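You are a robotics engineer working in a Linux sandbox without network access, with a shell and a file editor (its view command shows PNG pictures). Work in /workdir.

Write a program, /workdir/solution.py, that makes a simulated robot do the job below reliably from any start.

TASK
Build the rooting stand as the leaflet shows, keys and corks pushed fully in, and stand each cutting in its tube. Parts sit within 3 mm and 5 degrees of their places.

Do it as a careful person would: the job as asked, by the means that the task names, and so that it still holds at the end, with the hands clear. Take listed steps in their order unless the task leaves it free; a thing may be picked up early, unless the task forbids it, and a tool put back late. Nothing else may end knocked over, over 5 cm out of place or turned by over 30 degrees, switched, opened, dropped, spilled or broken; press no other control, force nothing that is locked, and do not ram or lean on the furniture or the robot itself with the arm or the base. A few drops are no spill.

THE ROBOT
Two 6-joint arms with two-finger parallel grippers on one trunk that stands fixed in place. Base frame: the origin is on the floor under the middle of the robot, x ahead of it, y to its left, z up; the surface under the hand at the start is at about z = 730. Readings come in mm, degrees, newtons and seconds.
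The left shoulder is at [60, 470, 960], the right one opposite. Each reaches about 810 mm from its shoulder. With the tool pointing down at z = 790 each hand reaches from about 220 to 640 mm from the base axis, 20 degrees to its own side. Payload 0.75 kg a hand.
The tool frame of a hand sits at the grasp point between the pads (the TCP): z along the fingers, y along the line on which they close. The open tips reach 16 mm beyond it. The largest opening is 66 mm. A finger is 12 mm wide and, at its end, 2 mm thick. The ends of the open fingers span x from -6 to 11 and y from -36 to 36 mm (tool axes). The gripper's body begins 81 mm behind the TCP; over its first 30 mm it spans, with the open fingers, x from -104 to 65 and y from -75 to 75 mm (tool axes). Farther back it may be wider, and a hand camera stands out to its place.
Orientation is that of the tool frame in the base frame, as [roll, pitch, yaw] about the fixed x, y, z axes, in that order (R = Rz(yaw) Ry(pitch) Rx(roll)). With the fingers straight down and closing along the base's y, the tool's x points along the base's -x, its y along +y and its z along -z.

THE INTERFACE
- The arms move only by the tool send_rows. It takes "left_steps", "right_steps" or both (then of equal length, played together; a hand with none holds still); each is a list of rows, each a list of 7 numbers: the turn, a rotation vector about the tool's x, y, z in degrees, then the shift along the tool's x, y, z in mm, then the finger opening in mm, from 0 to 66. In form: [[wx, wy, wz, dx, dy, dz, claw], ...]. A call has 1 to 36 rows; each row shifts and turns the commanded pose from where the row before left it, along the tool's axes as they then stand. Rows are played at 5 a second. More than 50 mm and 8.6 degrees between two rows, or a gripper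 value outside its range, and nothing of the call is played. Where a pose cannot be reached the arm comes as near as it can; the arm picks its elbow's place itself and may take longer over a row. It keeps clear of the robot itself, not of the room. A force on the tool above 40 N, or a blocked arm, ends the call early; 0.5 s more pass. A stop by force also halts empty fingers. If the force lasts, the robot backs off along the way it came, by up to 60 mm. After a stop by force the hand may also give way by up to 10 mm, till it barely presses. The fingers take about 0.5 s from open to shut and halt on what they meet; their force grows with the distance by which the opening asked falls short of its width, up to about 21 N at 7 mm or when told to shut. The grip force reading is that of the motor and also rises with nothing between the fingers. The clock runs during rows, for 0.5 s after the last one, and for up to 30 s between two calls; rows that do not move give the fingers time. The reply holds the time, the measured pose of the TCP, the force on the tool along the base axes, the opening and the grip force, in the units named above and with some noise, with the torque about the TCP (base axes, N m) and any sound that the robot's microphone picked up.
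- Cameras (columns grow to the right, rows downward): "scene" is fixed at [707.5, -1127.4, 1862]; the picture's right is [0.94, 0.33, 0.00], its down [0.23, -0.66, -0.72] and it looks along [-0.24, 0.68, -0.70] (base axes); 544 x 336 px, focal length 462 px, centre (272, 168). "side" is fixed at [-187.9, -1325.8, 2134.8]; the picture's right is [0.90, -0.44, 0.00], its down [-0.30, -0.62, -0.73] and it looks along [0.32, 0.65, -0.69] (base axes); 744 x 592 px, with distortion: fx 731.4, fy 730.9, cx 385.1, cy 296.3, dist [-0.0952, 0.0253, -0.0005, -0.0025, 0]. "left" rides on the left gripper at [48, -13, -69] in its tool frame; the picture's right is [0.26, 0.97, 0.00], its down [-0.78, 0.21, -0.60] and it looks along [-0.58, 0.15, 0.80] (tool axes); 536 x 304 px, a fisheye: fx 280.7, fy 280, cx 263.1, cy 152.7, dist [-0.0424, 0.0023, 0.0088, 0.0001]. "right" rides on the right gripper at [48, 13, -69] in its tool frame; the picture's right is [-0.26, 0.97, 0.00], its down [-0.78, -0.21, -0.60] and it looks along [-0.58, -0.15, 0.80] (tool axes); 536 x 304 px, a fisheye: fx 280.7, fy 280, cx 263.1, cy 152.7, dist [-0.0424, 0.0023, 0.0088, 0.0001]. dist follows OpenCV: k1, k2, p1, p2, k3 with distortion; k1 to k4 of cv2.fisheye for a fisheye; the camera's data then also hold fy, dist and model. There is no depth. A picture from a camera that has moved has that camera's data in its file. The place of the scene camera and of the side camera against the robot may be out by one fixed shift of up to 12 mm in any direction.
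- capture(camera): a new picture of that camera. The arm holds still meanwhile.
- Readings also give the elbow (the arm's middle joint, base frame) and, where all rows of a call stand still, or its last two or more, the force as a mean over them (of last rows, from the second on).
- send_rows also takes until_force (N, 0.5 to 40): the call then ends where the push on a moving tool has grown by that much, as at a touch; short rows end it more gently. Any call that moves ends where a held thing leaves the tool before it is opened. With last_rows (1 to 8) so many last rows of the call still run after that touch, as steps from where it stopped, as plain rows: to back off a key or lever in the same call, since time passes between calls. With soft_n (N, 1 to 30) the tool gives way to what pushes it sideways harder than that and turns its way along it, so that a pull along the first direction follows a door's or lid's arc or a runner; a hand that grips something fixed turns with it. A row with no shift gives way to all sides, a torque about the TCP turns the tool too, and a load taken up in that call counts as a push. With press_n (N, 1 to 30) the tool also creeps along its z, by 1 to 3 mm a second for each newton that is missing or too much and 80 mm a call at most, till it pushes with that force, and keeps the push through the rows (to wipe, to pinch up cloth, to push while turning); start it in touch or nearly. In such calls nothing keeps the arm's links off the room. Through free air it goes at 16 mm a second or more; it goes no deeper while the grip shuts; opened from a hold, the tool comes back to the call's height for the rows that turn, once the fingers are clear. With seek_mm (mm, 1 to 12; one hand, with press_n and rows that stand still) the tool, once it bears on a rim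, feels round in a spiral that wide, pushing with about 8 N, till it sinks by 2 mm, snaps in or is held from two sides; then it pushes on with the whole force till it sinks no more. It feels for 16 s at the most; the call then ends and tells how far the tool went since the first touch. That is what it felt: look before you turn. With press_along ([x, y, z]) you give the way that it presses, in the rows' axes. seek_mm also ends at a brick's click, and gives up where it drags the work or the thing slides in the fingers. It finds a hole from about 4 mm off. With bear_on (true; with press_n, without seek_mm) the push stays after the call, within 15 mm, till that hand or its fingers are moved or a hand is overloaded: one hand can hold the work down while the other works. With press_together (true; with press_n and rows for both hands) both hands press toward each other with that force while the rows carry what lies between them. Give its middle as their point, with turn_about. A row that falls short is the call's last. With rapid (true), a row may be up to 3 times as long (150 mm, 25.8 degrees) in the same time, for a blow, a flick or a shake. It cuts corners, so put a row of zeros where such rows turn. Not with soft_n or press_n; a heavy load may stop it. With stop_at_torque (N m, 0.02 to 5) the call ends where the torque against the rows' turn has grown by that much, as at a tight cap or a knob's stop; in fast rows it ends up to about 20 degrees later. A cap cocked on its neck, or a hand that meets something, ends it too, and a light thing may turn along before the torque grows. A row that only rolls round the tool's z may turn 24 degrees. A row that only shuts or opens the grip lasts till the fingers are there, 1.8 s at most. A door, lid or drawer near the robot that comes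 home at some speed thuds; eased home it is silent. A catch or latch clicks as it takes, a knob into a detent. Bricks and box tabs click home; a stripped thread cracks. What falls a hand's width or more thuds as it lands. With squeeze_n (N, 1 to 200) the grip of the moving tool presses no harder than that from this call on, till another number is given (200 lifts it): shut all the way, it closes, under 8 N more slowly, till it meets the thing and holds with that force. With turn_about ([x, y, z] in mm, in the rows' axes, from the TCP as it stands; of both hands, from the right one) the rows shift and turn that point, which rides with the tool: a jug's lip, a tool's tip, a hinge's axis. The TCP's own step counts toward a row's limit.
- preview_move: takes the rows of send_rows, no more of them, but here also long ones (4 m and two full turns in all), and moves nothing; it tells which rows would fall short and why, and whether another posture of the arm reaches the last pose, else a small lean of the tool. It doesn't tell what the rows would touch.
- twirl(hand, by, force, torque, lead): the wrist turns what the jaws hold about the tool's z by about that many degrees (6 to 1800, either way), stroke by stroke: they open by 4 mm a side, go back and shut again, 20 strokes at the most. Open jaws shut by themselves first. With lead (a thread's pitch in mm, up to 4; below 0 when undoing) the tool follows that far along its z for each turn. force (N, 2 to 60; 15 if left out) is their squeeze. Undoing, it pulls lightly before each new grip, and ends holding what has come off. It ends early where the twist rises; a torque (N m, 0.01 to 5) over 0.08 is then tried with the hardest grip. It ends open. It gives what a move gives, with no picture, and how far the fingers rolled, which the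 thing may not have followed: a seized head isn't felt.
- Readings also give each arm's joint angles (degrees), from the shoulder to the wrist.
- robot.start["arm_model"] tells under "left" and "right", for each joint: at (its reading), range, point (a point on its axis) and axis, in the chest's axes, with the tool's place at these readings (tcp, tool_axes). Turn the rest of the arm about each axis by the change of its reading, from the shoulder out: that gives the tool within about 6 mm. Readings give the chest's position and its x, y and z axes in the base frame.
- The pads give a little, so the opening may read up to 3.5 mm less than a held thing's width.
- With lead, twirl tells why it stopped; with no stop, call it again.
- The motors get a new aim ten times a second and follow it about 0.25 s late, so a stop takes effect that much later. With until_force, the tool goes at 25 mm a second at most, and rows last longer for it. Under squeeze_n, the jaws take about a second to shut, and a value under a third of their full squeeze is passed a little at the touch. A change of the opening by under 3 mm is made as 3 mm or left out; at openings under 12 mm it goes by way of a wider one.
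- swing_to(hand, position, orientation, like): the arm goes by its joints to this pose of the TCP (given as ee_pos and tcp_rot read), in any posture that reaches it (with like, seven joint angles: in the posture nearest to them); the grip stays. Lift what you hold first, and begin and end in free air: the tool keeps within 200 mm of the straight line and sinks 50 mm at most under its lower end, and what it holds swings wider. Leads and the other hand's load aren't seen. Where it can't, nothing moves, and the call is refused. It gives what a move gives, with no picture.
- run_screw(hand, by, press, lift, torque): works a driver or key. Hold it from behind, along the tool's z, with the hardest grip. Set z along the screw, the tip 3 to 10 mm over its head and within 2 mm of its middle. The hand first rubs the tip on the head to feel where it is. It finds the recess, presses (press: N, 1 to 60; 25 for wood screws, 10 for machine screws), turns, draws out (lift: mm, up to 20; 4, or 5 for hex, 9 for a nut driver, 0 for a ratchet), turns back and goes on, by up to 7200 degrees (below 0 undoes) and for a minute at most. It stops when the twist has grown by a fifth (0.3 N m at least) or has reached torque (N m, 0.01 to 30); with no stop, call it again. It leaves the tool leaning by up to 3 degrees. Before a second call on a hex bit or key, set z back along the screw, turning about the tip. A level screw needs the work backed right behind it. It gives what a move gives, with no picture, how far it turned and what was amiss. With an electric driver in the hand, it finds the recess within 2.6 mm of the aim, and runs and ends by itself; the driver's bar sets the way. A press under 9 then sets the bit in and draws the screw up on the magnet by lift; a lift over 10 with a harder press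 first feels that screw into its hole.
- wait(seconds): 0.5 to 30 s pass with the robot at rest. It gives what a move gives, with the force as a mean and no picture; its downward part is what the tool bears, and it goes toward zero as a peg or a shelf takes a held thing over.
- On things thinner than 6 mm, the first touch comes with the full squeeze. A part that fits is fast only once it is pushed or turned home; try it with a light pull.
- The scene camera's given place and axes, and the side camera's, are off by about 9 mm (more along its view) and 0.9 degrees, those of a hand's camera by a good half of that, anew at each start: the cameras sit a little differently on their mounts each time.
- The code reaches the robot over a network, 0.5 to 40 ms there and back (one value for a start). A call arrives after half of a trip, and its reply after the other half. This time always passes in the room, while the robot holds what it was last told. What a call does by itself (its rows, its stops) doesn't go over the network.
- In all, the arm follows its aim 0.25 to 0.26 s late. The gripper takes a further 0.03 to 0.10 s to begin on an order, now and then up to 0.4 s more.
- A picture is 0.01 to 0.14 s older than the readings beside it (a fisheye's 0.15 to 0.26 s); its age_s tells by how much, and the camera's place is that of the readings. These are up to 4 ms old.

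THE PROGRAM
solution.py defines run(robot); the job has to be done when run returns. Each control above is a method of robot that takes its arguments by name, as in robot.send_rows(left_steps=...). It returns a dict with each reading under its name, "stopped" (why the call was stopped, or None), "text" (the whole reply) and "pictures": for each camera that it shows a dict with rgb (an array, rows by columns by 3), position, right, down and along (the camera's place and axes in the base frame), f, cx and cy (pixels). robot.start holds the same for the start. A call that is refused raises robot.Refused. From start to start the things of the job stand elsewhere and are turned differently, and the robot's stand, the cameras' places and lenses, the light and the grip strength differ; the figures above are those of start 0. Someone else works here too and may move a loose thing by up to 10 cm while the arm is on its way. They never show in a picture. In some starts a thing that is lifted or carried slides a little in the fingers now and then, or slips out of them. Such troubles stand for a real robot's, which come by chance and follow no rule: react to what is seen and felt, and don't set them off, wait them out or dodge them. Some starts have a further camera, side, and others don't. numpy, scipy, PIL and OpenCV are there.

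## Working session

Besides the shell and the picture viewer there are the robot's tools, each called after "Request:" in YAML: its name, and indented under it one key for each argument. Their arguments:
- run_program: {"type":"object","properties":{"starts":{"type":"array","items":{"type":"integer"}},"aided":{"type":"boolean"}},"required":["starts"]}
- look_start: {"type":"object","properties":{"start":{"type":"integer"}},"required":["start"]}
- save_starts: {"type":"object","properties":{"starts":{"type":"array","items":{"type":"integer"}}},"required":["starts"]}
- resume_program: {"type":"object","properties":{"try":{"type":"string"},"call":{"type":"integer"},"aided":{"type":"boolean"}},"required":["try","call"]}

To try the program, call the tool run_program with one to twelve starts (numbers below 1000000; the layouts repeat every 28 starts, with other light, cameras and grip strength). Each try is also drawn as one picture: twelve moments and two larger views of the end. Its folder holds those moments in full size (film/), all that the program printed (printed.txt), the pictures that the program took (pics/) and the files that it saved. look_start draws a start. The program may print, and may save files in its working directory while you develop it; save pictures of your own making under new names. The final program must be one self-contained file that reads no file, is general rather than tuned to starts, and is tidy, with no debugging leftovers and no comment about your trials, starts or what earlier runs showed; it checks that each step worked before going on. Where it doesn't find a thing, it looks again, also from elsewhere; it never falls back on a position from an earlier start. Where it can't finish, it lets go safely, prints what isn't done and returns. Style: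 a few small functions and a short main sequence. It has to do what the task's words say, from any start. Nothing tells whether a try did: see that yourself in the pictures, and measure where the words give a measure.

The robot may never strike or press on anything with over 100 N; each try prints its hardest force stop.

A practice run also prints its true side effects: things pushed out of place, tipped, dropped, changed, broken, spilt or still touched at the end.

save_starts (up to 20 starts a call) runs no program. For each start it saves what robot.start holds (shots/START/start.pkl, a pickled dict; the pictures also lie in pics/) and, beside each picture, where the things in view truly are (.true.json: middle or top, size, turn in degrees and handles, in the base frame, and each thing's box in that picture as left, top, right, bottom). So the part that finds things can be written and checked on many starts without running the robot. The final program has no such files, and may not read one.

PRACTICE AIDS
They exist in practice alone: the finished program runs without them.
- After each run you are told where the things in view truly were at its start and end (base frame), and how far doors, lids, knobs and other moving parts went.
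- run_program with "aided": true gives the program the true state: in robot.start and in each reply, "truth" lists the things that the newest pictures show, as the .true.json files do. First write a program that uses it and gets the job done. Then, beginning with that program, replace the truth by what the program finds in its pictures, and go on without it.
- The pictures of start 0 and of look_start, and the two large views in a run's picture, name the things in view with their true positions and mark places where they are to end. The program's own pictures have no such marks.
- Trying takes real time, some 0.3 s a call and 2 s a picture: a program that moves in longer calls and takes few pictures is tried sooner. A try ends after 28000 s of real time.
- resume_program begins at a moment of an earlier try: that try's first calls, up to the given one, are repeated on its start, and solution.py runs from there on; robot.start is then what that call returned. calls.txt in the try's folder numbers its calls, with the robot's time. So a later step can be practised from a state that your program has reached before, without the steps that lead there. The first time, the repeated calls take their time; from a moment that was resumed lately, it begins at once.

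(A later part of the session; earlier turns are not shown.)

```bash
cd /workdir; wc runs/028_start184/log.txt; head -c 14000 runs/028_start184/log.txt
```

```text
  859  9912 53571 runs/028_start184/log.txt
[0] ==== stage 0 cpu 0
[1]   go right [-20. -15. 100.   0.  85.   0.] err [-1.   0.1 -0. ] 
[1]   grip 66 66.0 
[2]   go left [-15.   5.  95. -15.  45. 150.] err [-0.4  0.1 -2.3] 
[4]   go left [-20.  25.  70.  15.  80. 135.] err [ 1.  -0.4 -2.7] 
[6]   go left [-30.  35.  45.  -0.  95. 135.] err [-1.7 -1.5 -1.9] 
[8]   go left [-55.  10.  95.  30.  55. 150.] err [-1.1 -0.3  1.3] 
[10]   go left [-45.  15.  80.  30.  70.  60.] err [ 2.  -0.5 -3.3] 
[12]   go left [-25.  15.  80. -15.  75. -15.] err [1.6 1.5 0.2] 
[14]   go left [-10. -15. 115. -15.  95. -15.] err [-1.2  0.7  1. ] 
[16]   go left [-60.  40.  40.   0. 115. -30.] err [-1.3 -1.2 -0.8] 
[18]   go left [-40.   5.  95.  -0.  65. -60.] err [0.5 1.1 2.3] 
[20]   go left [ -60.   40.   50.   15.   55. -135.] err [-2.7 -2.  -2.5] 
[22]   go left [ -40.   45.   35.  -15.   85. -105.] err [5.3 0.7 1.2] 
[24]   go left [  -5.   15.   90.  -30.   50. -135.] err [-1.8  1.5 -5.7] 
[26]   go left [ 20. -15. 100.  -0.  85.  -0.] err [-1.6 -0.9  1.6] 
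[26]   grip 66 66.0 
[27]   go right [  15.    5.   95.   15.   45. -150.] err [ 1.8  0.4 -2.6] 
[29]   go right [  20.   25.   70.  -15.   80. -135.] err [-0.5  2.1 -3.6] 
[31]   go right [  30.   35.   45.    0.   95. -135.] err [-3.3  1.6  1.7] 
[33]   go right [  55.   10.   95.  -30.   55. -150.] err [0.9 0.  0.4] 
[35]   go right [ 45.  15.  80. -30.  70. -60.] err [ 0.9 -0.5 -4. ] 
[37]   go right [25. 15. 80. 15. 75. 15.] err [-0.4 -1.3  1.8] 
[39]   go right [ 10. -15. 115.  15.  95.  15.] err [-0.5  0.   1.9] 
[41]   go right [ 60.  40.  40.   0. 115.  30.] err [-1.1  1.1  0.6] 
[43]   go right [40.  5. 95.  0. 65. 60.] err [ 0.6 -2.9 -0.2] 
[45]   go right [ 60.  40.  50. -15.  55. 135.] err [-0.   1.8  3.6] 
[47]   go right [ 40.  45.  35.  15.  85. 105.] err [ 0.8 -2.5  2.9] 
[49]   go right [  5.  15.  90.  30.  50. 135.] err [ 1.7 -1.9 -4.6] 
[50] search base ['(476,99,4)t0h-173 1.00/0.55']
[50] search wide rail ['(474,402,9)t0h180 1.47/0.70']
[50] search narrow rail ['(474,321,8)t0h-0 1.27/0.58']
[50] search mat with the holder ['(444,328,-0)t0h-0 1.15/0.57']
[50] search mat with the racks ['(427,-141,1)t0h0 1.37/0.57']
[50] search upright ['(470,249,13)t0h-90 0.95/0.47', '(558,248,13)t0h-91 0.92/0.38']
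[50] search leaflet ['(644,41,6)t0h1 1.37/0.52']
[50] search tray ['(426,-407,-3)t0h-1 1.45/0.60']
[50] search green cutting ['(426,-208,11)t1h-20 1.00/0.28']
[50] search purple cutting ['(526,-208,10)t2h-26 1.00/0.30']
[50] search red cutting ['(326,-209,10)t2h-13 0.97/0.27']
[50] search key ['(319,314,8)t0h47 0.93/0.38', '(290,265,8)t1h168 0.89/0.35']
[50] search cork ['(546,-53,8)t0h76 1.22/0.60', '(499,-158,8)t0h86 1.29/0.60', '(407,-118,8)t0h-9 1.23/0.59']
[50] search tube ['(288,83,16)t91h3 1.00/0.49', '(590,-140,10)t53h-43 0.87/0.45', '(293,-104,7)t0h55 0.95/0.36']
[50] ck 1
[50] ==== stage 1 cpu 76
[50]   grip 66 66.0 
[51]   go right [ 50.  45.  68.  33.  67. 142.] err [-3.1  1.2 -0.5] 
[53]   go right [ 75.  43.  67. -16.  67. 111.] err [-3.1  2.3  1.6] 
[55]   go right [ 65.  31.  90.   1.  44. -33.] err [-0.1 -0.3  0. ] 
[56] search tube ['(287,-19,12)t89h169 1.05/0.56']
[56]   grip 66 66.0 
[57]   go right [ 53.  63.  46.  24.  90. -41.] err [ 0.9 -1.9  2.1] 
[59]   go right [ 63.  55.  56.  -1.  84. 116.] err [-1.9 -0.5 -1.4] 
[61]   go right [66. 58. 51. -6. 85.  7.] err [0.4 0.9 1.6] 
[62] mouth 0.41 (287,-19,12)t89h169
[62] located tube (287,-19,12)t89h169 TRUE d[ 0. -2. -0.]t90
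[62] plan 0.4291 ('left', '(436,192,13)t90h104')
[63]   grip 35.6 36.0 
[64]   go right [-20. -15. 100.   0.  85.   0.] err [-2.5 -0.8 -2.7] 
[65]   go left [-61.  38.  87.  -1.  56.  30.] err [-3.8  0.3 -1.2] 
[67]   line [ 1.7  1.6 -2.   0.   0.3  0. ] F [-4.5  6.6  2.3]  
[68]   line [ 1.   0.8  0.9 -0.2 -0.3  0.1] F [ 6.2 -9.4 -5.3]  
[70]   line [ 0.7 -0.7  0.2 -0.7 -0.1 -0.2] F [ 1.7 -2.7  4. ]  
[71]   line [-0.9  3.3 -2.6  0.6  0.1 -0.1] F [-4.1  7.5  2.1]  
[72]   line [-0.2 -0.5 -0.1  0.   0.2 -0.2] F [-1.1  1.3 -5. ]  
[73]   grip 0 24.4 
[73] took tube m0.75 comfort 0.43 w25.6 lean 2 left (288,-19,12)t89h0
[74]   line [ 0.6  1.6 -0.7  0.4  0.3 -0. ] F [ 0.6  0.1 -6.4]  
[74] lifted [203.4  84.8  56.2] z[ -7.5 -56.8] h172.9 
[75]   go left [-45.  33. 101.   1.  47. -59.] err [-2.2  2.  -1.9] 
[75]   grip 66 66.0 
[76]   go right [ 47.  39.  79.  51.  38. -48.] err [0.5 1.  3. ] 
[78]   go right [  42.   48.   61.   46.   47. -133.] err [ 3.3 -3.2 -2.2] 
[80] sight [  31.3 -106.    33.2] z[57.   5.7] h-84.6 m0.76 hand [-76.5  -0.1   5.7] base (442,328,0)t0h-0 0.71 TRUE 
[81]   line [-2.1 -0.6 -0.   0.1  0.2 -0.2] F [-0.8  0.8 -6.6]  
[82]   line [-0.4 -0.1 -1.4 -0.   0.   0.1] F [-1.6  1.   2.6]  
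[83]   line [-0.7 -0.1 -1.  -0.   0.   0.1] F [-1.8  1.9  3.6]  
[84]   line [-0.2  0.8 -0.7  0.2 -0.   0.1] F [-0.7  0.5 -5.2]  
[85]   line [ 0.4 -0.5  0.3  0.1 -0.1  0.2] F [-3.   1.1 -3.6]  
[86]   line [-0.8  0.9 -0.2  0.2  0.1 -0.2] F [-0.5  0.4  1.6]  
[87]   line [-0.4 -0.3 -0.3  0.2  0.2 -0.1] F [-5.2  5.2  3.2]  
[87]   grip 66 66.0 
[89] sight [  31.  -103.9   17.7] z[57.   6.2] h-83.9 m0.74 hand [-76.6  -0.    5.2] base (442,328,0)t0h-0 0.69 TRUE 
[90]   line [-0.3 -0.2  0.6 -0.1  0.1  0.1] F [-5.3  5.5  3.3]  
[91]   line [ 0.2 -0.3  1.3 -0.1 -0.1 -0.3] F [-2.   3.1  8. ]  
[92]   grip 35.6 35.4 
[93]   line [-0.2  0.1  1.9  0.  -0.1  0. ] F [ 0.3 -0.3 -5.8]  
[93] aside tube (436,192,13)t90h104 TRUE d[ 3. -4. -0.]t90
[94]   go right [-20. -15. 100.   0.  85.   0.] err [-1.3  0.3  1.5] 
[95]   grip 66 66.0 
[96]   go left [-45.  23.  92.  -0.  50. -30.] err [ 1.9 -3.2  3. ] 
[98]   go left [ -24.   51.   47.  -30.   82. -147.] err [ 0.1  1.9 -0.5] 
[100]   go left [ -51.   50.   43.   14.   83. -165.] err [-3.1 -2.7  1.6] 
[101] search base ['(480,93,1)t0h8 1.47/0.80']
[101] located base (480,93,1)t0h8 TRUE d[ 2. -3.  1.]t0
[102]   grip 44.6 45.0 
[103]   go left [-44.  44.  75.   0.  61. -52.] err [-1.2  1.4 -1.1] 
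[105]   line [-0.8  0.9 -1.7  0.1  0.3 -0.4] F [ 1.3 -0.7  3.2]  
[107]   line [-0.   1.4 -1.   0.3  0.2  0. ] F [-2.1  1.6  3.4]  
[108]   line [ 0.2  0.2 -0.6 -0.1  0.1  0.3] F [ 6.6 -5.3 -4.6]  
[109]   grip 0 23.8 
[109] took base m0.74 comfort 0.37 w24.6 lean 0 left (478,93,1)t0h8
[111]   line [-0.3  0.1  0.5  0.3  0.1  0.5] F [-5.9 10.   2. ]  
[112]   grip 44.6 44.8 
[113]   line [ 0.7 -1.   1.2 -0.5 -0.2  0. ] F [ 0.1  0.4 -5.8]  
[114]   go left [ 20. -15. 100.  -0.  85.  -0.] err [-2.1  1.7  0. ] 
[114]   grip 66 66.0 
[115]   go right [48. 31. 84. 33. 56.  9.] err [ 0.4  1.  -1.3] 
[117]   go right [ 74.  56.  33. -14.  88. 104.] err [-1.8  0.5 -0.4] 
[119]   go right [ 45.  44.  60.  30.  67. 163.] err [ 1.6 -4.4 -1.7] 
[120] search base ['(345,61,-0)t0h30 1.52/0.76']
[120] located base (345,61,-0)t0h30 TRUE d[ 1. -2. -0.]t0
[120]   grip 66 66.0 
[121]   go right [ 45.  44.  60.  30.  67. 162.] err [ 0.   0.3 -0. ] 
[123]   go right [ 72.  26.  91. -22.  37. 132.] err [-0.8  0.   0. ] 
[125]   go right [ 46.  30.  86.  34.  55. -24.] err [ 2.2  0.1 -0.2] 
[126] search base ['(345,61,0)t0h30 1.50/0.73']
[126] located base (345,61,0)t0h30 TRUE d[ 1. -2.  0.]t0
[126]   grip 44.6 44.8 
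[127]   go right [-20. -15. 100.   0.  85.   0.] err [-1.7  0.2 -1.3] 
[128]   go left [-61.  37.  89.  -0.  54. -91.] err [-0.8 -4.1  2.4] 
[130]   line [ 0.1  0.  -0.7  0.2  0.   0.2] F [ 0.3 -1.6  3.7]  
[132]   line [-0.3  1.1 -1.6  0.3  0.1 -0. ] F [ 1.2 -1.6  3.4]  
[133]   line [ 0.8 -0.6  1.4 -0.4 -0.2 -0.1] F [ 4.1 -7.  -4.8]  
[134]   line [ 0.7 -0.7 -0.4 -0.4 -0.2 -0.1] F [-2.8  5.5  2.4]  
[135]   line [0.2 0.5 0.2 0.2 0.  0.4] F [-3.4  5.4 -0.3]  
[136]   grip 0 23.8 
[136] took base m0.71 comfort 0.37 w24.6 lean 0 left (344,62,1)t0h31
[138]   line [ 1.   1.1  0.5 -0.2  0.1  0.3] F [-4.   8.5  3.2]  
[139]   grip 44.6 44.8 
[140]   line [ 1.3 -2.   2.9 -0.2 -0.2 -0.1] F [-0.7  0.7 -5.2]  
[140] SHOVED
[140] ck 2
[140] ==== stage 2 cpu 95
[141]   grip 66 65.8 
[142]   go left [-38.  35.  73.  12.  82. -70.] err [ 3.8  1.8 -2.2] 
[144]   go left [ -18.   56.   38.  -20.  109. -103.] err [0.9 0.5 0.5] 
[146]   go left [ -3.  35.  85. -42.  81.   5.] err [-2.4 -1.9  0.2] 
[147] search upright ['(470,249,14)t0h88 0.99/0.45']
[147] located upright (470,249,14)t0h-92 TRUE d[ 2. -3.  0.]t0
[148]   grip 48 47.8 
[149]   go left [-29.  31.  88.  -0.  62.  64.] err [-1.5 -0.9 -1. ] 
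[151]   line [-1.4  0.3 -1.1 -0.1  0.1 -0.2] F [ 2.3 -1.   3.3]  
[153]   line [-0.3  0.  -0.  -0.2 -0.1  0.1] F [ 2.9 -0.3  2.9]  
[154]   grip 0 36.8 
[154] took upright m0.67 comfort 1.00 w38 lean 0 left (469,249,13)t0h-91
[155]   line [ 0.4 -0.8  1.5 -0.1 -0.1  0.1] F [ 0.4  1.  -6. ]  
[155] lifted [202.   99.6  59.5] z[-0.  -0.2] h-120.6 
[156]   go left [-44.  41.  73.  -0.  66. -74.] err [-0.  -1.4  0.2] 
[156]   grip 66 66.0 
[157]   go right [ 76.  44.  75. -54.  44. 118.] err [-1.2  0.3  0.2] 
[159]   go right [ 74.  29.  95. -58.  41.   2.] err [-1.4  0.7 -0.2] 
[161]   weak anchor 0.33 (345,63,1)t0h29
[161]   grip 66 66.0 
[162]   go right [ 74.  28.  95. -58.  41.   2.] err [-1.7  0.1 -0.6] 
[164]   go right [  35.   37.   84.   55.   45. -150.] err [ 1.3 -3.  -0.2] 
[166]   weak anchor 0.47 (345,71,0)t0h25
[166]   grip 66 66.0 
[167]   go right [  35.   37.   84.   55.   45. -150.] err [-0.2  0.4 -1.6] 
[169]   go right [ 76.  30.  96. -60.  41.  37.] err [-1.8  0.4 -1.7] 
[171]   weak anchor 0.54 (342,76,0)t0h21
[171] sight [91.2 -1.2 32. ] z[ 0.5 -0.1] h9.4 m0.68 hand [ 3.4  0.6 64.6] base (342,76,0)t0h21 0.54 TRUE ight[66. -2. 83.]t0 
[172]   line [ 0.3 -0.5  0.7 -0.2 -0.   0.2] F [ 11.9 -10.7  -3.5]  
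[173]   line [-0.4  0.5  0.2 -0.  -0.1  0.1] F [ 1.3 -2.4  3.1]  
[174]   line [ 0.5 -0.5 -0.5  0.   0.   0.1] F [-9.5  8.3  0.1]  
[175]   line [ 0.6 -0.8  1.7 -0.1 -0.1  0.1] F [ 4.1 -3.3  8.1]  
[176]   line [ 0.7 -0.7  3.9 -0.3 -0.3  0.1] F [ 5.8 -5.1 12.2]  
[178]   line [-0.2 -0.1  3.9 -0.1 -0.2  0.1] F [-9.9  9.3  8.6]  
[179]   grip 66 66.0 
[181]   weak anchor 0.59 (342,79,-0)t0h18
[181]   grip 66 66.0 
[182]   go right [ 76.  32.  95. -61.  40.  38.] err [0.  1.7 2.5] 
[185]   go right [  40.   44.   77.   56.   41. -149.] err [-0.4 -0.2 -2.1] 
[187]   weak anchor 0.63 (342,79,-0)t0h18
[187] sight [94.3 -1.  20.2] z[ 0.2 -0.3] h2.7 m0.63 hand [ 3.1  0.9 64.9] base (342,79,-0)t0h18 0.63 TRUE ight[69. -2. 70.]t1 
[188]   line [-1.   0.9 -0.4  0.2  0.1  0. ] F [ 10.9 -10.9  -3.1]  
[189]   line [ 0.1  0.1 -0.4 -0.1 -0.  -0.1] F [-8.7  7.2  1.1]  
[190]   line [ 0.4 -0.8  1.7 -0.1 -0.2 -0.1] F [-7.2  5.5  4.6]  
[191]   line [ 0.6 -0.9  3.9 -0.1 -0.3 -0.2] F [ 2.8 -2.5 10.4]  
[193]   line [ 1.3 -1.3  3.8 -0.2 -0.3 -0.1] F [ 7.4 -7.   9.1]  
[194]   grip 66 66.0 
[195]   go right [  35.   39.   82.   55.   45. -151.] err [ 1.1 -2.1 -0.9] 
[198]   go right [ 73.  41.  84. -59.  39.  33.] err [-1.4  1.4  2.5] 
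[200] sight [94.5 -1.8 20.4] z[-0.3  0.2] h0.1 m0.67 hand [ 3.4  0.6 64.6] base (343,79,-0)t0h18 0.65 TRUE ight[68. -1. 71.]t1 
[201]   line [ 0.6 -1.3  0.7 -0.1  0.   0.1] F [-0.9 -0.2 -5.4]  
[202]   line [ 0.2  0.  -0.5 -0.  -0.2  0. ] F [ 3.2 -3.5 -4.4]  
[203]   line [ 0.8 -0.3  2.3 -0.2 -0.3  0. ] F [-2.9  2.6  6.1]  
[204]   line [ 0.9 -0.4  4.  -0.2 -0.3  0. ] F [-8.   6.4  6.9]  
[206]   line [ 0.2 -1.1  3.9 -0.  -0.1 -0.2] F [-3.   3.5  9.6]  
[207]   grip 66 66.0 
[209]   weak anchor 0.60 (343,79,0)t0h18
[209] sight [94.2 -0.7 20.8] z[-0.6  0.4] h-0.2 m0.64 hand [ 3.5  0.4 64.2] base (343,79,0)t0h18 0.60 TRUE ight[69. -0. 70.]t1 
[210]   line [-1.1  0.2 -1.6  0.   0.2 -0.2] F [-8.3  8.4  0.1]  
[211]   line [-0.3 -0.2  0.2  0.1  0.1  0.2] F [-1.9  1.4 -5.7]  
[212]   line [ 1.  -0.7  1.8 -0.1 -0.2 -0.3] F [-1.2  1.2  5.3]  
[213]   line [ 1.2 -0.8  3.8 -0.2 -0.2 -0.2] F [ 4.9 -2.6 12.1]  
[215]   line [ 2.4 -1.2  3.8 -0.3 -0.4 -0.2] F [-9.7  9.7  6.3]  
[216]   grip 66 66.0 
[217]   go right [ 72.  41.  83. -59.  39.  32.] err [-0.4  0.4  0.5] 
[220]   go right [  40.   45.   76.   56.   41. -148.] err [ 0.5  1.  -0.8] 
[222]   weak anchor 0.64 (342,79,0)t0h18
[222] sight [96.4 -0.3 20.3] z[ 0.6 -0.3] h-0.1 m0.65 hand [ 3.7  1.  64.7] base (342,79,0)t0h18 0.64 TRUE ight[71. -1. 70.]t0 
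[223]   line [ 1.4 -0.4  0.6  0.1 -0.  -0.1] F [11.6 -9.8 -3. ]  
[224]   line [ 0.5 -0.6 -0.1 -0.1  0.   0.2] F [11.5 -9.9 -2.8]  
[225]   line [ 1.2 -0.1  1.7  0.  -0.2 -0.3] F [-0.5  0.1  7.1]  
[226]   line [ 1.5 -0.2  3.9 -0.  -0.3 -0.2] F [ 3.6 -2.5 12.9]  
[228]   line [ 1.1 -0.1  3.9  0.  -0.2 -0.1] F [ 3.  -3.  10.2]  
[229]   grip 66 66.0 
[231] sight [94.3  0.2 19.9] z[0.2 0.2] h0.7 m0.62 hand [ 3.6  0.9 64.9] base (343,79,-0)t0h18 0.68 TRUE ight[69.  1. 70.]t1 
[232]   line [-1.2  1.1 -1.7  0.1  0.3  0.1] F [-2.6  1.9 -5. ]  
[233]   line [ 0.  -0.3 -0.1 -0.1  0.  -0. ] F [-3.7  3.4 -3.9]  
[234]   line [ 1.   0.2  1.5  0.1 -0.1 -0. ] F [ 0.4 -0.2  7.7]  
[235]   line [ 1.2 -0.   3.9  0.  -0.3 -0. ] F [-0.1 -0.3 10.2]  
[237]   line [ 1.3 -0.1  3.9 -0.1 -0.4 -0.1] F [-9.6  9.4  7.4]  
[238]   grip 66 66.0 
[239]   go right [  40.   45.   77.   56.   41. -148.] err [-1.7 -0.1 -1. ] 
[242]   go right [ 76.  32.  95. -61.  40.  38.] err [-1.8  2.3  0.1] 
[244]   weak anchor 0.63 (344,79,-0)t0h18
[244] sight [95.  -1.8 20.5] z[-0.1  0.3] h0.3 m0.65 hand [ 3.7  0.7 64.5] base (344,79,-0)t0h18 0.63 TRUE ight[70. -2. 70.]t1 
[245]   line [ 0.2  0.2  0.9 -0.  -0.3  0.1] F [ 0.3 -0.4 -6.5]  
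[245] FAIL the upright won't go in
[246]   line [-0.3 -0.2  0.4 -0.1 -0.   0.1] F [-0.1 -1.  -5.1]  
[246] lifted [95.4 -2.1 78.3] z[-0.4  0.5] h0.5 
[247]   go right [-20. -15. 100.   0.  85.   0.] err [-2.4  0.5 -0.9] 
[248]   go left [-28.  30.  88.  -1.  63.  63.] err [ 0.5  0.7 -1.5] 
[248]   grip 66 66.0 
[249]   go right [ 66.  44.  65. -28.  32. -20.] err [-1.9  3.  -0.9] 
[251]   go right [ 45.  61.  33.  37.  57. -88.] err [ 2.8 -1.4 -3.8] 
[253] sight [173.6 125.5  58. ] z[-0.2 -0.4] h-109.0 m0.72 hand [ 4.   0.9 64.6] base (443,328,-0)t0h-1 0.76 TRUE 
[254]   line [-0.4 -1.3  0.1 -0.1  0.  -0.3] F [-4.8  1.9 -3.5]
```

```bash
cd /workdir; cat src/e_find.py
```

```text
# ---------------------------------------------------------------- finding things

RANDOM = np.random.default_rng(0)


def likeness(kind, poses, masks, blur=0):
    """For each pose, how much more of the kind's colour lies inside its outline than around it.

    With a blur, it also counts how well the outline runs along the pictures' edges.
    """
    hull, sums, along = kind.hull, np.zeros((3, 2, len(poses))), 0
    fraction = np.arange(len(hull.P)) * .618 % 1
    for view, mask in masks.items():
        a, b = hull.facing(apply(inv(poses), [view.eye])[:, 0])
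        rim = np.flatnonzero(a * b < 0)
        which, edge = np.divmod(rim, len(hull.P))
        outward = unit(abs(b.flat[rim])[:, None] * hull.N1[edge] + abs(a.flat[rim])[:, None] * hull.N2[edge])
        P, t = hull.P[edge], fraction[edge, None]
        points = [P + (hull.piece_middle[edge] - P) * (.05 + .7 * t * t), P + outward * (1 + 9 * t * t), P, P + hull.D[edge]]
        pixels = view.project(np.einsum("nij,knj->kni", poses[which, :3, :3], points[:4 if blur else 2]) + poses[which, :3, 3])
        if blur:
            along += np.bincount(which, view.runs_along(*pixels[2:], blur), len(poses))
        seen = sample(mask, pixels[:2]) * min(1, 250 / norm(poses[:, :3, 3].mean(0) - view.eye))
        for i, values in enumerate((seen * sample(view.shade(kind.colour), pixels[:2]) / 255, seen, 0 * seen + 1)):
            sums[i] += [np.bincount(which, v, len(poses)) for v in values]
    inside, around = sums[0] / (sums[1] + .08 * sums[2] + 1)
    return inside - around + 2.5 * along / (sums[2, 0] + 1)


def resting(kind, turns, middles):
    """Poses with these turns and middles, lifted or lowered to lie on the table or a little above it."""
    poses = turns.copy()
    poses[:, :3, 3] = middles - apply(turns, [kind.middle])[:, 0]
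    foot = apply(poses, kind.solid.corners)[..., 2].min(1)
    poses[:, 2, 3] += np.clip(foot, *np.add(TABLE, kind.perch)) - foot
    return poses


def blobs(kind, views, masks, area, count):
    """The places where all views show a patch of the kind's colour."""
    x, y = np.meshgrid(np.arange(*area[:2], 4.), np.arange(*area[2:], 4.))
    width = np.median(kind.extent) / 4
    heights = resting(kind, kind.rests, np.zeros(3))[:, 2] @ [*kind.middle, 1]
    found = []
    for z in np.unique((heights[:, None] // 6) * 6 + 3 + np.arange(min(np.ptp(kind.perch) // 2, 7), np.ptp(kind.perch) + 1, 24)):
        pixels = [v.project(np.dstack([x, y, z + 0 * x])) for v in views]
        seen = np.array([sample(m, p) for m, p in zip(masks.values(), pixels)], float)
        share = sum(sample(v.shade(kind.colour), p) * s for v, p, s in zip(views, pixels, seen))
        share /= seen.sum(0) + .08 * len(views)
        patch = cv2.GaussianBlur(share, (0, 0), width / 4) - cv2.GaussianBlur(share, (0, 0), width)
        peaks = patch >= cv2.dilate(patch, np.ones((7, 7)))
        found += zip(patch[peaks], x[peaks], y[peaks], itertools.repeat(z))
    places = []
    for _, *place in sorted(found, reverse=True):
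        if len(places) < count and all(norm(np.subtract(place, p)) > 25 for p in places):
            places.append(np.array(place))
    return places


def scatter(kind, poses, step, count):
    """The poses, each with random neighbours that are off by about this share of the kind's size."""
    poses = poses.repeat(count, 0)
    steps = RANDOM.normal(size=(len(poses), 6)) * step * (np.arange(len(poses)) % count > 0)[:, None]
    turns = np.tile(np.eye(4), (len(poses), 1, 1))
    turns[:, :3, :3] = Rotation.from_rotvec(steps[:, 3:] * kind.tilts(poses) * 1.5).as_matrix() @ poses[:, :3, :3]
    middles = kind.middle + steps[:, None, :3] * (kind.extent + kind.size / 5)
    return resting(kind, turns, apply(poses, middles)[:, 0])


def climb(kind, turns, place, masks, steps, by_edges=False):
    """The likeliest pose near these turns and this place, by ever smaller random steps, with its likeness."""
    poses = scatter(kind, resting(kind, turns, place), 1.5 * steps[0], 1 + int(1200 * steps[0]) // len(turns))
    for step in steps:
        blur = by_edges * (5 if step > .04 else 3)
        best = np.argsort(-likeness(kind, poses, masks, blur))[:2 + int(step * 50)]
        poses = scatter(kind, poses[best], step, 12)
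    scores = likeness(kind, poses, masks, blur)
    return scores.max(), poses[scores.argmax()]


def best_views(views, place, count=8):
    """The nearest views that show this place."""
    around = place + box(-20, 20, -20, 20, -5, 15)
    return sorted(views, key=lambda v: norm(v.eye - place) / (sample(v.free, v.project(around)).mean() + .01))[:count]


def search(kind, views, known, area, count=1, sure=True):
    """Parts of this kind in the area that no known part accounts for, the likeliest first."""
    masks = {v: v.unexplained([] if kind in CUTTINGS else known, kind.glass) for v in views}
    guesses = []
    for place in blobs(kind, views, masks, area, 3 * count + 3):
        near = {v: masks[v] for v in best_views(views, place)}
        turns = (kind.headings[:, None] @ kind.rests).reshape(-1, 4, 4)
        guesses.append((*climb(kind, turns, place, near, (.1, .08, .06, .04)), near))
    found = []
    for score, M, near in sorted(guesses, key=lambda g: -g[0]):
        middle = apply(M, kind.middle)
        if len(found) < count and score > .1 and not any(p.covers(middle) for p in found):
            starts = [headings @ rest for rest in kind.rests for headings in np.array_split(kind.headings, 2)]
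            poses = [climb(kind, turns, middle, near, np.geomspace(.08, .015, 7), sure)[1] for turns in starts]
            part = max((refit(kind, M, near, known) for M in poses), key=lambda p: p.score if sure else p.match + p.likeness)
            if (part.seen or not sure) and not any(p.covers(part.middle) for p in found):
                found.append(part)
    return found


def refit(kind, M, masks, known):
    """The part whose edges fit best near this pose, with a score for how well the pictures bear it out."""
    part = Part(kind, M)
    part.put(M, mm=4, degrees=kind.tilts(M) * 8 + (2 if kind in CUTTINGS else .05))
    part.match = adjust(list(masks), [part], [part.slack], known, np.geomspace(3, 1, 9))
    part.likeness = likeness(kind, part.pose[None], masks)[0]
    edges = {v: seen_edges(v, part, [part, *known]) for v in masks}
    along = sum(len(P) * alignment(v, P, D, part.pose[None], 1.5)[0] for v, (P, D) in edges.items() if len(P))
    part.score = 1.3 * along / (10 + sum(len(P) for P, _ in edges.values())) + (part.match + part.likeness) / 2
    return part


def alignment(view, points, directions, poses, blur):
    """For each pose, how well these edges run along those of the picture."""
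    pixels, next_pixels = (view.project(apply(poses, P)) for P in (points, points + .2 * directions))
    return view.runs_along(pixels, next_pixels, blur).sum(1) / (sample(view.free, pixels).sum(1) + .3 * len(points) + 1e-9)


def slips(group, views, frame, spread, others):
    """Some moves in the plane of the frame's x and y after which these parts' edges lie well in the pictures."""
    outlines = {}
    for view in views:
        edges = [(inv(frame) @ part.pose, *seen_edges(view, part, others)) for part in group]
        P = np.concatenate([apply(M, P) for M, P, _ in edges])
        D = np.concatenate([D @ M[:3, :3].T for M, _, D in edges])
        if len(P) > 10:
            outlines[view] = P[::1 + len(P) // 150], D[::1 + len(P) // 150]
    for share in (.3, .6, 1, 2) if outlines else ():
        best = np.zeros((1, 3))
        for step, blur, count in ((share, 5, 700), (.25, 3, 30), (.12, 3, 30), (.06, 1.5, 30)):
            best = (best[:8, None] + RANDOM.normal(size=(count, 3)) * step).reshape(-1, 3)
            moves = spin(2, best[:, 2] * spread[2] * DEG)
            moves[:, :2, 3] = best[:, :2] * spread[:2]
            scores = np.mean([alignment(v, *outline, frame @ moves, blur) for v, outline in outlines.items()], 0)
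            order = np.argsort(.008 * (best ** 2).sum(1) - scores)
            best = best[order]
        yield frame @ moves[order[0]] @ inv(frame), .01 + .008 * (best[0] ** 2).sum()


def track(group, views, others, frame, spread, mm, degrees, enough):
    """Fits the group's first part anew, with what it carries. Unless it matches well enough, it may have slipped."""
    part, before, fits = group[0], group[0].pose, []
    slacks = [*(p.slack for p in group[1:]), *(v.hand_slack for v in views[:-1])]

    def restore(M, values):
        part.put(M, part.holder)
        for slack, x in zip(slacks, values):
            slack.x = x
        for view in views:
            view.update()

    values = [s.x for s in slacks]
    for move, doubt in itertools.chain([(np.eye(4), 0)], slips(group, views, frame, spread, others)):
        part.put(move @ before, part.holder, mm, degrees, move @ frame)
        match = adjust(views, group, [part.slack, *slacks], others, np.geomspace(4, 1, 9))
        fits.append((match - doubt, part.pose, [s.x for s in slacks]))
        restore(before, values)
        if match > enough:
            break
    part.match, *best = max(fits, key=lambda fit: fit[0])
    restore(*best)


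def shows(part, place, views):
    """Whether the pictures show that a part is there in the stand, and not just edges like its own."""
    masks = {v: v.free for v in views}
    if part.kind in CUTTINGS:
        stem = Kind("stem", part.kind.colour, BARE_STEM, hull=BARE_STEM)
        return likeness(stem, place @ np.array([shift(x - 4, y - 4) for x, y in np.ndindex(9, 9)]), masks).max() > .15
    if part.kind is CORK:
        return likeness(CORK, part.pose[None], masks)[0] > .12
    return part.match > (.65 if part.kind is KEY else .6)


def closed_look(end, view):
    """How much this end of a tube looks closed: seen from the side, a thin dark line runs across the glass there."""
    eye = apply(inv(end), view.eye)
    y, z = np.meshgrid(np.linspace(-7, 7, 9), np.arange(-4, 7, .5))
    points = np.dstack([np.sign(eye[2]) * np.sqrt(144 - y * y), y, z])
    pixels = view.project(apply(end @ turn(z=np.arctan2(eye[1], eye[0])), points))
    steps = np.median(np.diff(np.log(sample(view.rgb, pixels) + 10), axis=0), 1)
    steps -= np.median(steps, 0)
    line = np.mean(abs(steps).sum(0) - abs(steps.sum(0)))
    return np.clip(line - .1, -.15, .15) * np.interp(unit(eye)[2], (-.5, -.25, .3, .6), (0, 1, 1, 0)) * sample(view.free, pixels).min()


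def learn_colours(arm, views):
    """Finds the table's tone in the arm's camera: the commonest of the greenest pixels."""
    tones = np.concatenate([v.tones()[v.free > 0][::20] for v in views])
    greenness = -tones[:, :2].sum(1)
    arm.table_tone = np.median(tones[abs(greenness - np.percentile(greenness, 90)) < .06], 0)


def fit_fingers(arm, views):
    """Finds where the camera sits on the hand from the fingers in its pictures."""
    fingers = [Part(Kind("finger", "black", Solid([tip])), arm.pose, arm) for tip in finger_pieces(views[0].opening)[:2]]
    adjust(views, fingers, arm.mount[1:], reaches=np.geomspace(25, 3, 12), roughly=True)
    adjust(views, fingers, arm.mount[1:], reaches=np.geomspace(3, 1, 6))
    arm.mount[1].keep(.3, .4)
    for view in views:
        view.mask_fingers()


def level(part, height, mm=6, degrees=3):
    """Takes the part as standing level at this height over the table."""
    M = part.pose
    flat = pose((0, 0, np.arctan2(M[1, 0], M[0, 0])), (*M[:2, 3], TABLE + height))
    part.put(flat, mm=(mm, mm, .2), degrees=(.02, .02, degrees))
    return part


def table_edge(views):
    """The x at which the table begins."""
    x, y = np.meshgrid(np.arange(180., 360), np.arange(-400., 450, 10))
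    pixels = [v.project(np.dstack([x, y, TABLE + 0 * x])) for v in views]
    votes = sum(sample(v.free, p) * (sample(np.maximum(v.shade("table"), v.shade("grey")), p) - 128.) for v, p in zip(views, pixels))
    return np.percentile(x[0, np.cumsum(votes, 1).argmin(1)], 30)


def calibrate(arms, views):
    """Finds the joints' offsets and the cameras' places from the large flat things, and gives those things."""
    def likeliest(kind, known, area):
        found = search(kind, views, known, area, sure=False)
        if not found:
            raise Failed(f"the {kind.name} isn't to be seen")
        return found[0]

    for arm in arms:
        own = [v for v in views if v.arm is arm]
        learn_colours(arm, own)
        fit_fingers(arm, own)
    slacks = [s for arm in arms for s in (*arm.offsets, arm.mount[1])]
    parts = [level(likeliest(BASE, [], (280, 680, -160, 260)), 0, 15, 6)]
    adjust(views, parts, slacks + [parts[0].slack], reaches=np.geomspace(20, 3, 15), roughly=True)
    adjust(views, parts, slacks + [parts[0].slack], reaches=np.geomspace(4, 1.5, 9))
    y = parts[0].middle[1]
    for kind, height, area in ((WIDE_RAIL, 8, (300, 680, y + 60, 560)), (NARROW_RAIL, 8, (300, 680, y + 60, 560)),
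                               (LEFT_MAT, 0, (300, 680, y + 60, 560)), (RIGHT_MAT, 0, (300, 680, -440, y - 60))):
        parts.append(level(likeliest(kind, parts, area), height))
    slacks += [p.slack for p in parts]
    adjust(views, parts, slacks, reaches=np.geomspace(10, 3, 6), roughly=True)
    adjust(views, parts, slacks, reaches=np.geomspace(4, 1.5, 9))
    adjust(views, parts, slacks + [v.hand_slack for v in views], reaches=(1.5, 1, 1, 1, 1, 1))
    if min(adjust(views, [part], [part.slack], parts, (1,)) for part in parts) < .55:
        raise Failed("the pictures of the table don't fit together")
    return parts
```

```bash
cd /workdir; grep -n "FAIL\|located base\|stage\|search base\|took\|DROP\|lookedfor\|checked\|allover" runs/028_start184/log.txt | tail -70; grep -n "sight" runs/028_start184/log.txt | awk 'NR%3==0' | cut -c1-170 | tail -30
```

```text
1:[0] ==== stage 0 cpu 0
30:[50] search base ['(476,99,4)t0h-173 1.00/0.55']
45:[50] ==== stage 1 cpu 76
67:[73] took tube m0.75 comfort 0.43 w25.6 lean 2 left (288,-19,12)t89h0
94:[101] search base ['(480,93,1)t0h8 1.47/0.80']
95:[101] located base (480,93,1)t0h8 TRUE d[ 2. -3.  1.]t0
102:[109] took base m0.74 comfort 0.37 w24.6 lean 0 left (478,93,1)t0h8
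111:[120] search base ['(345,61,-0)t0h30 1.52/0.76']
112:[120] located base (345,61,-0)t0h30 TRUE d[ 1. -2. -0.]t0
117:[126] search base ['(345,61,0)t0h30 1.50/0.73']
118:[126] located base (345,61,0)t0h30 TRUE d[ 1. -2.  0.]t0
128:[136] took base m0.71 comfort 0.37 w24.6 lean 0 left (344,62,1)t0h31
134:[140] ==== stage 2 cpu 95
146:[154] took upright m0.67 comfort 1.00 w38 lean 0 left (469,249,13)t0h-91
221:[245] FAIL the upright won't go in
257:[283] took upright m0.67 comfort 1.00 w38 lean 0 left (470,249,13)t0h-91
322:[361] FAIL the upright won't go in
362:[405] took upright m0.65 comfort 1.00 w38 lean 0 left (470,248,14)t0h88
437:[496] FAIL the upright won't go in
478:[541] took upright m0.65 comfort 1.00 w38 lean 0 left (469,249,14)t0h-92
554:[629] FAIL the upright won't go in
584:[663] search base ['(369,84,0)t0h-162 1.47/0.76']
585:[663] located base (369,84,0)t0h-162 TRUE d[ 1. -3.  0.]t0
593:[672] took base m0.74 comfort 0.37 w24.6 lean 0 left (368,85,1)t0h-162
602:[683] search base ['(345,63,0)t0h29 1.49/0.76']
603:[683] located base (345,63,0)t0h29 TRUE d[ 1. -2.  0.]t0
618:[700] took upright m0.65 comfort 1.00 w38 lean 0 left (471,249,15)t0h-92
641:[723] checked 0.5 [94.2 -0.4  7.1] z[0.5 0.1] h0.2 m0.71 base 0.74 TRUE ight[95. -1. 57.]t0 
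643:[723] ==== stage 3 cpu 179
656:[738] took upright m0.67 comfort 0.97 w38 lean 0 left (558,248,13)t0h89
679:[761] checked 0.4 [-95.4  -0.6   7. ] z[ 0.3 -0. ] h-0.2 m0.73 base 0.77 TRUE ight[-95.   0.  57.]t0 
681:[761] ==== stage 4 cpu 184
694:[776] took wide rail m0.82 comfort 0.60 w54 lean 0 left (475,401,9)t0h-0
698:[778] DROP wide rail (343,77,123)t12h28 [  4.7  12.6 122.4] z[ -0.3 -12.2] h-1.3
708:[787] lookedfor wide rail [  6.6 102.4  17.3] z[-10.7 -28.4] h-19.3 1.47 TRUE ight[95. -0. 57.]t0 ight[-95.   0.  57.]t0 
709:[787] FAIL the wide rail has slipped out of the fingers
714:[793] checked 0.1 [95.  -0.1  6.7] z[0.  0.1] h0.1 m0.70 base 0.74 TRUE ight[95. -0. 57.]t0 
720:[800] checked 0.5 [-95.   -0.3   7.1] z[ 0.1 -0.1] h-0.4 m0.72 base 0.77 TRUE ight[-95.   0.  57.]t0 
736:[817] took wide rail m0.81 comfort 0.31 w54 lean 33 left (300,157,12)t32h9
740:[819] DROP wide rail (344,66,119)t7h30 [ -0.2   3.  119.3] z[-0.1  7.2] h0.6
751:[829] lookedfor wide rail [-1.   0.5 69.1] z[-0.4 23.4] h-179.9 1.47 TRUE ight[95. -0. 57.]t0 ight[-95.   1.  57.]t0 rail[-1.  3. 73.]t157 
752:[829] FAIL the wide rail has slipped out of the fingers
765:[842] took wide rail m0.80 comfort 0.60 w54 lean 23 left (345,63,69)t23h29
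816:[890] checked 0.3 [ 0.4  0.1 43.1] z[-0.1  0.5] h179.9 m0.80 base 0.77 TRUE rail[ 0.  0. 47.]t180 
818:[890] ==== stage 5 cpu 227
831:[904] took narrow rail m0.74 comfort 0.61 w44 lean 0 left (473,321,8)t0h-1
835:    pickle.dump([(p.kind.name,p.pose) for p in job.parts],open(f'parts{i}.pkl','wb')); log('==== stage',i,f'cpu {time.process_time()-T0:.0f}'); STAGE[:]=i,0; stages[i]()
162:[171] sight [91.2 -1.2 32. ] z[ 0.5 -0.1] h9.4 m0.68 hand [ 3.4  0.6 64.6] base (342,76,0)t0h21 0.54 TRUE ight[66. -2. 83.]t0 
192:[209] sight [94.2 -0.7 20.8] z[-0.6  0.4] h-0.2 m0.64 hand [ 3.5  0.4 64.2] base (343,79,0)t0h18 0.60 TRUE ight[69. -0. 70.]t1 
219:[244] sight [95.  -1.8 20.5] z[-0.1  0.3] h0.3 m0.65 hand [ 3.7  0.7 64.5] base (344,79,-0)t0h18 0.63 TRUE ight[70. -2. 70.]t1 
264:[290] sight [96.8 -0.5 31.7] z[ 0.  -0.3] h0.3 m0.65 hand [ 4.1  0.5 64.7] base (342,79,-0)t0h18 0.69 TRUE ight[71. -1. 82.]t1 
292:[324] sight [93.8 -0.6 20.8] z[-0.2  0.2] h-0.7 m0.66 hand [ 4.7  0.5 64.1] base (344,79,-0)t0h18 0.61 TRUE ight[69. -0. 70.]t1 
320:[360] sight [96.8 -3.7 20.7] z[-0.2  0.6] h-0.7 m0.69 hand [ 5.   0.6 64.2] base (344,78,-0)t0h18 0.61 TRUE ight[71. -3. 71.]t1 
378:[423] sight [96.1 -0.2 30.4] z[ 0.3 -0.2] h0.0 m0.67 hand [ 4.3  0.5 65.6] base (342,78,-0)t0h18 0.61 TRUE ight[69. -0. 80.]t0 
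405:[457] sight [93.6  0.5 20.4] z[ 0.4 -0.1] h-0.7 m0.65 hand [ 5.1  0.9 65.2] base (343,78,0)t0h18 0.61 TRUE ight[69.  1. 70.]t0 
435:[495] sight [96.4 -1.2 20.5] z[0.1 0.2] h-1.1 m0.68 hand [ 5.8  0.7 65.2] base (343,78,-0)t0h18 0.63 TRUE ight[71. -0. 71.]t1 
486:[548] sight [94.5 -0.8 29.8] z[ 0.3 -0.5] h-0.2 m0.65 hand [ 3.1  0.9 65.2] base (343,77,0)t0h18 0.61 TRUE ight[68. -0. 80.]t1 
520:[589] sight [94.4 -1.6 20.5] z[0.  0.2] h0.2 m0.65 hand [ 3.   0.9 65.1] base (345,78,-0)t0h17 0.63 TRUE ight[70. -2. 70.]t1 
552:[628] sight [96.  -1.8 20.2] z[0.3 0.2] h-0.0 m0.65 hand [ 3.5  1.3 65. ] base (344,77,0)t0h17 0.64 TRUE ight[70. -2. 71.]t0 
625:[707] sight [94.2 -3.6 31.5] z[-0.1  1.5] h0.3 m0.70 hand [ 3.7 -1.2 65.9] base (345,64,-0)t0h29 0.79 TRUE ight[94. -3. 81.]t2 
674:[756] sight [-95.2  -0.6   7.5] z[-0.1  0.1] h-0.1 m0.67 hand [ 4.1  0.8 65.6] base (345,64,0)t0h29 0.76 TRUE ight[-95.   1.  57.]t1 
789:[865] sight [ 0.8  1.5 98.6] z[-0.1 -0.6] h-180.0 m0.78 hand [ 4.8  0.7 14.4] base (346,62,0)t0h29 0.77 TRUE rail[  0.   1. 103.]t179 
```

```bash
cd /workdir; cat w/c12.py | head -40; for f in runs/0*/log.txt; do grep -H "weak anchor" $f; done | awk '{ if ($4<0.5) print $1,$4,$5}' | grep -v "028_start18[04]" | tail -60; for f in runs/0*/log.txt; do grep -H "weak anchor" $f; done | wc -l
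```

```text
exec(open('/workdir/w/c11.py').read())
K=WIDE_RAIL; K.allow_falls()
def f(job,views):
    x,y,_=job.base.middle; return max(search(K,views,job.parts,(x-35,x+35,y-35,y+35)),key=lambda p:p.score,default=Part(K,np.eye(4)))
trial(f,3)
job,view,parts=clean('026_start168'); job.parts+=parts[2:]
for ns in((202,204,207),(223,225,227),(245,247,249)):
  for reach in(35,35,140):
    x,y=470,354; t=time.process_time()
    for p in search(K,[view(n) for n in ns],job.parts,(x-reach,x+reach,y-reach,y+reach)): print(ns,p.middle,p.pose[:2,2]/DEG,f'{p.score:.2f} {time.process_time()-t:.1f}')
runs/020_start70/log.txt:[1461] 0.29 (441,30,0)t0h42
runs/020_start70/log.txt:[1470] 0.28 (441,29,0)t0h42
runs/020_start70/log.txt:[1475] 0.25 (441,29,0)t0h41
runs/020_start70/log.txt:[1480] 0.26 (441,29,0)t0h42
runs/020_start70/log.txt:[1493] 0.27 (441,29,0)t0h42
runs/020_start70/log.txt:[1498] 0.27 (441,30,0)t0h42
runs/020_start70/log.txt:[1503] 0.27 (441,31,1)t0h43
runs/020_start75/log.txt:[1079] 0.45 (389,-19,0)t0h31
runs/020_start75/log.txt:[1102] 0.47 (391,-17,-0)t0h28
runs/020_start75/log.txt:[1107] 0.49 (392,-17,-0)t0h28
runs/020_start75/log.txt:[1112] 0.47 (397,-15,-0)t0h28
runs/020_start75/log.txt:[1120] 0.46 (397,-15,-0)t0h28
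runs/020_start75/log.txt:[1125] 0.47 (396,-15,-0)t0h28
runs/020_start75/log.txt:[1130] 0.46 (396,-15,0)t0h28
runs/020_start75/log.txt:[1142] 0.48 (396,-15,-0)t0h28
runs/020_start75/log.txt:[1147] 0.47 (395,-15,0)t0h28
runs/020_start75/log.txt:[1152] 0.47 (396,-15,0)t0h28
runs/020_start75/log.txt:[1158] 0.45 (396,-16,0)t0h28
runs/020_start75/log.txt:[1163] 0.47 (395,-17,-0)t0h28
runs/020_start75/log.txt:[1168] 0.48 (395,-16,-1)t0h28
runs/020_start75/log.txt:[1180] 0.47 (395,-16,0)t0h28
runs/020_start75/log.txt:[1185] 0.48 (395,-16,-0)t0h28
runs/020_start75/log.txt:[1190] 0.47 (395,-16,-0)t0h28
runs/020_start75/log.txt:[1203] 0.48 (394,-16,-0)t0h29
runs/020_start75/log.txt:[1208] 0.47 (394,-16,-0)t0h28
runs/020_start75/log.txt:[1221] 0.48 (394,-17,-0)t0h28
runs/020_start75/log.txt:[1226] 0.49 (394,-17,0)t0h29
runs/020_start75/log.txt:[1264] 0.48 (393,-18,0)t1h30
runs/020_start75/log.txt:[1288] 0.48 (394,-18,0)t1h30
runs/020_start75/log.txt:[1293] 0.49 (392,-17,0)t1h30
runs/020_start75/log.txt:[1307] 0.49 (392,-17,1)t1h30
runs/020_start75/log.txt:[1312] 0.48 (392,-18,1)t0h30
runs/020_start75/log.txt:[1317] 0.46 (392,-18,1)t0h30
runs/020_start75/log.txt:[1327] 0.46 (392,-19,1)t0h30
runs/020_start75/log.txt:[1332] 0.47 (393,-19,-0)t0h30
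runs/020_start75/log.txt:[1375] 0.49 (392,-20,0)t0h31
runs/020_start75/log.txt:[1382] 0.46 (392,-21,1)t0h31
runs/020_start75/log.txt:[1387] 0.48 (392,-23,0)t0h30
runs/020_start75/log.txt:[1392] 0.49 (391,-23,0)t0h30
runs/020_start75/log.txt:[1402] 0.49 (391,-25,1)t0h28
runs/020_start75/log.txt:[1407] 0.48 (391,-25,1)t0h28
runs/020_start75/log.txt:[1412] 0.48 (392,-25,0)t0h28
runs/020_start75/log.txt:[1504] 0.44 (392,-24,-0)t0h28
runs/020_start75/log.txt:[1525] 0.47 (394,-25,1)t0h27
runs/020_start75/log.txt:[1549] 0.44 (394,-24,-2)t0h27
runs/020_start75/log.txt:[1658] 0.48 (394,-25,1)t0h26
runs/020_start75/log.txt:[1680] 0.46 (393,-24,1)t0h26
runs/020_start75/log.txt:[1685] 0.46 (394,-24,1)t0h26
runs/020_start75/log.txt:[1690] 0.49 (393,-24,0)t0h26
runs/020_start75/log.txt:[1698] 0.48 (393,-23,0)t0h26
runs/020_start75/log.txt:[1703] 0.48 (394,-23,-0)t0h25
runs/020_start75/log.txt:[1708] 0.47 (394,-24,0)t0h25
runs/020_start75/log.txt:[1717] 0.47 (394,-24,-0)t0h25
runs/020_start75/log.txt:[1722] 0.48 (394,-24,1)t0h24
runs/020_start75/log.txt:[1727] 0.47 (394,-24,0)t0h24
runs/020_start75/log.txt:[1740] 0.48 (394,-21,-0)t1h24
runs/020_start75/log.txt:[1745] 0.48 (393,-21,-0)t0h24
runs/020_start75/log.txt:[1758] 0.49 (394,-22,-0)t0h24
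runs/020_start75/log.txt:[1763] 0.48 (394,-22,-0)t0h23
runs/025_start153/log.txt:[591] 0.00 (442,384,0)t0h0
278
```

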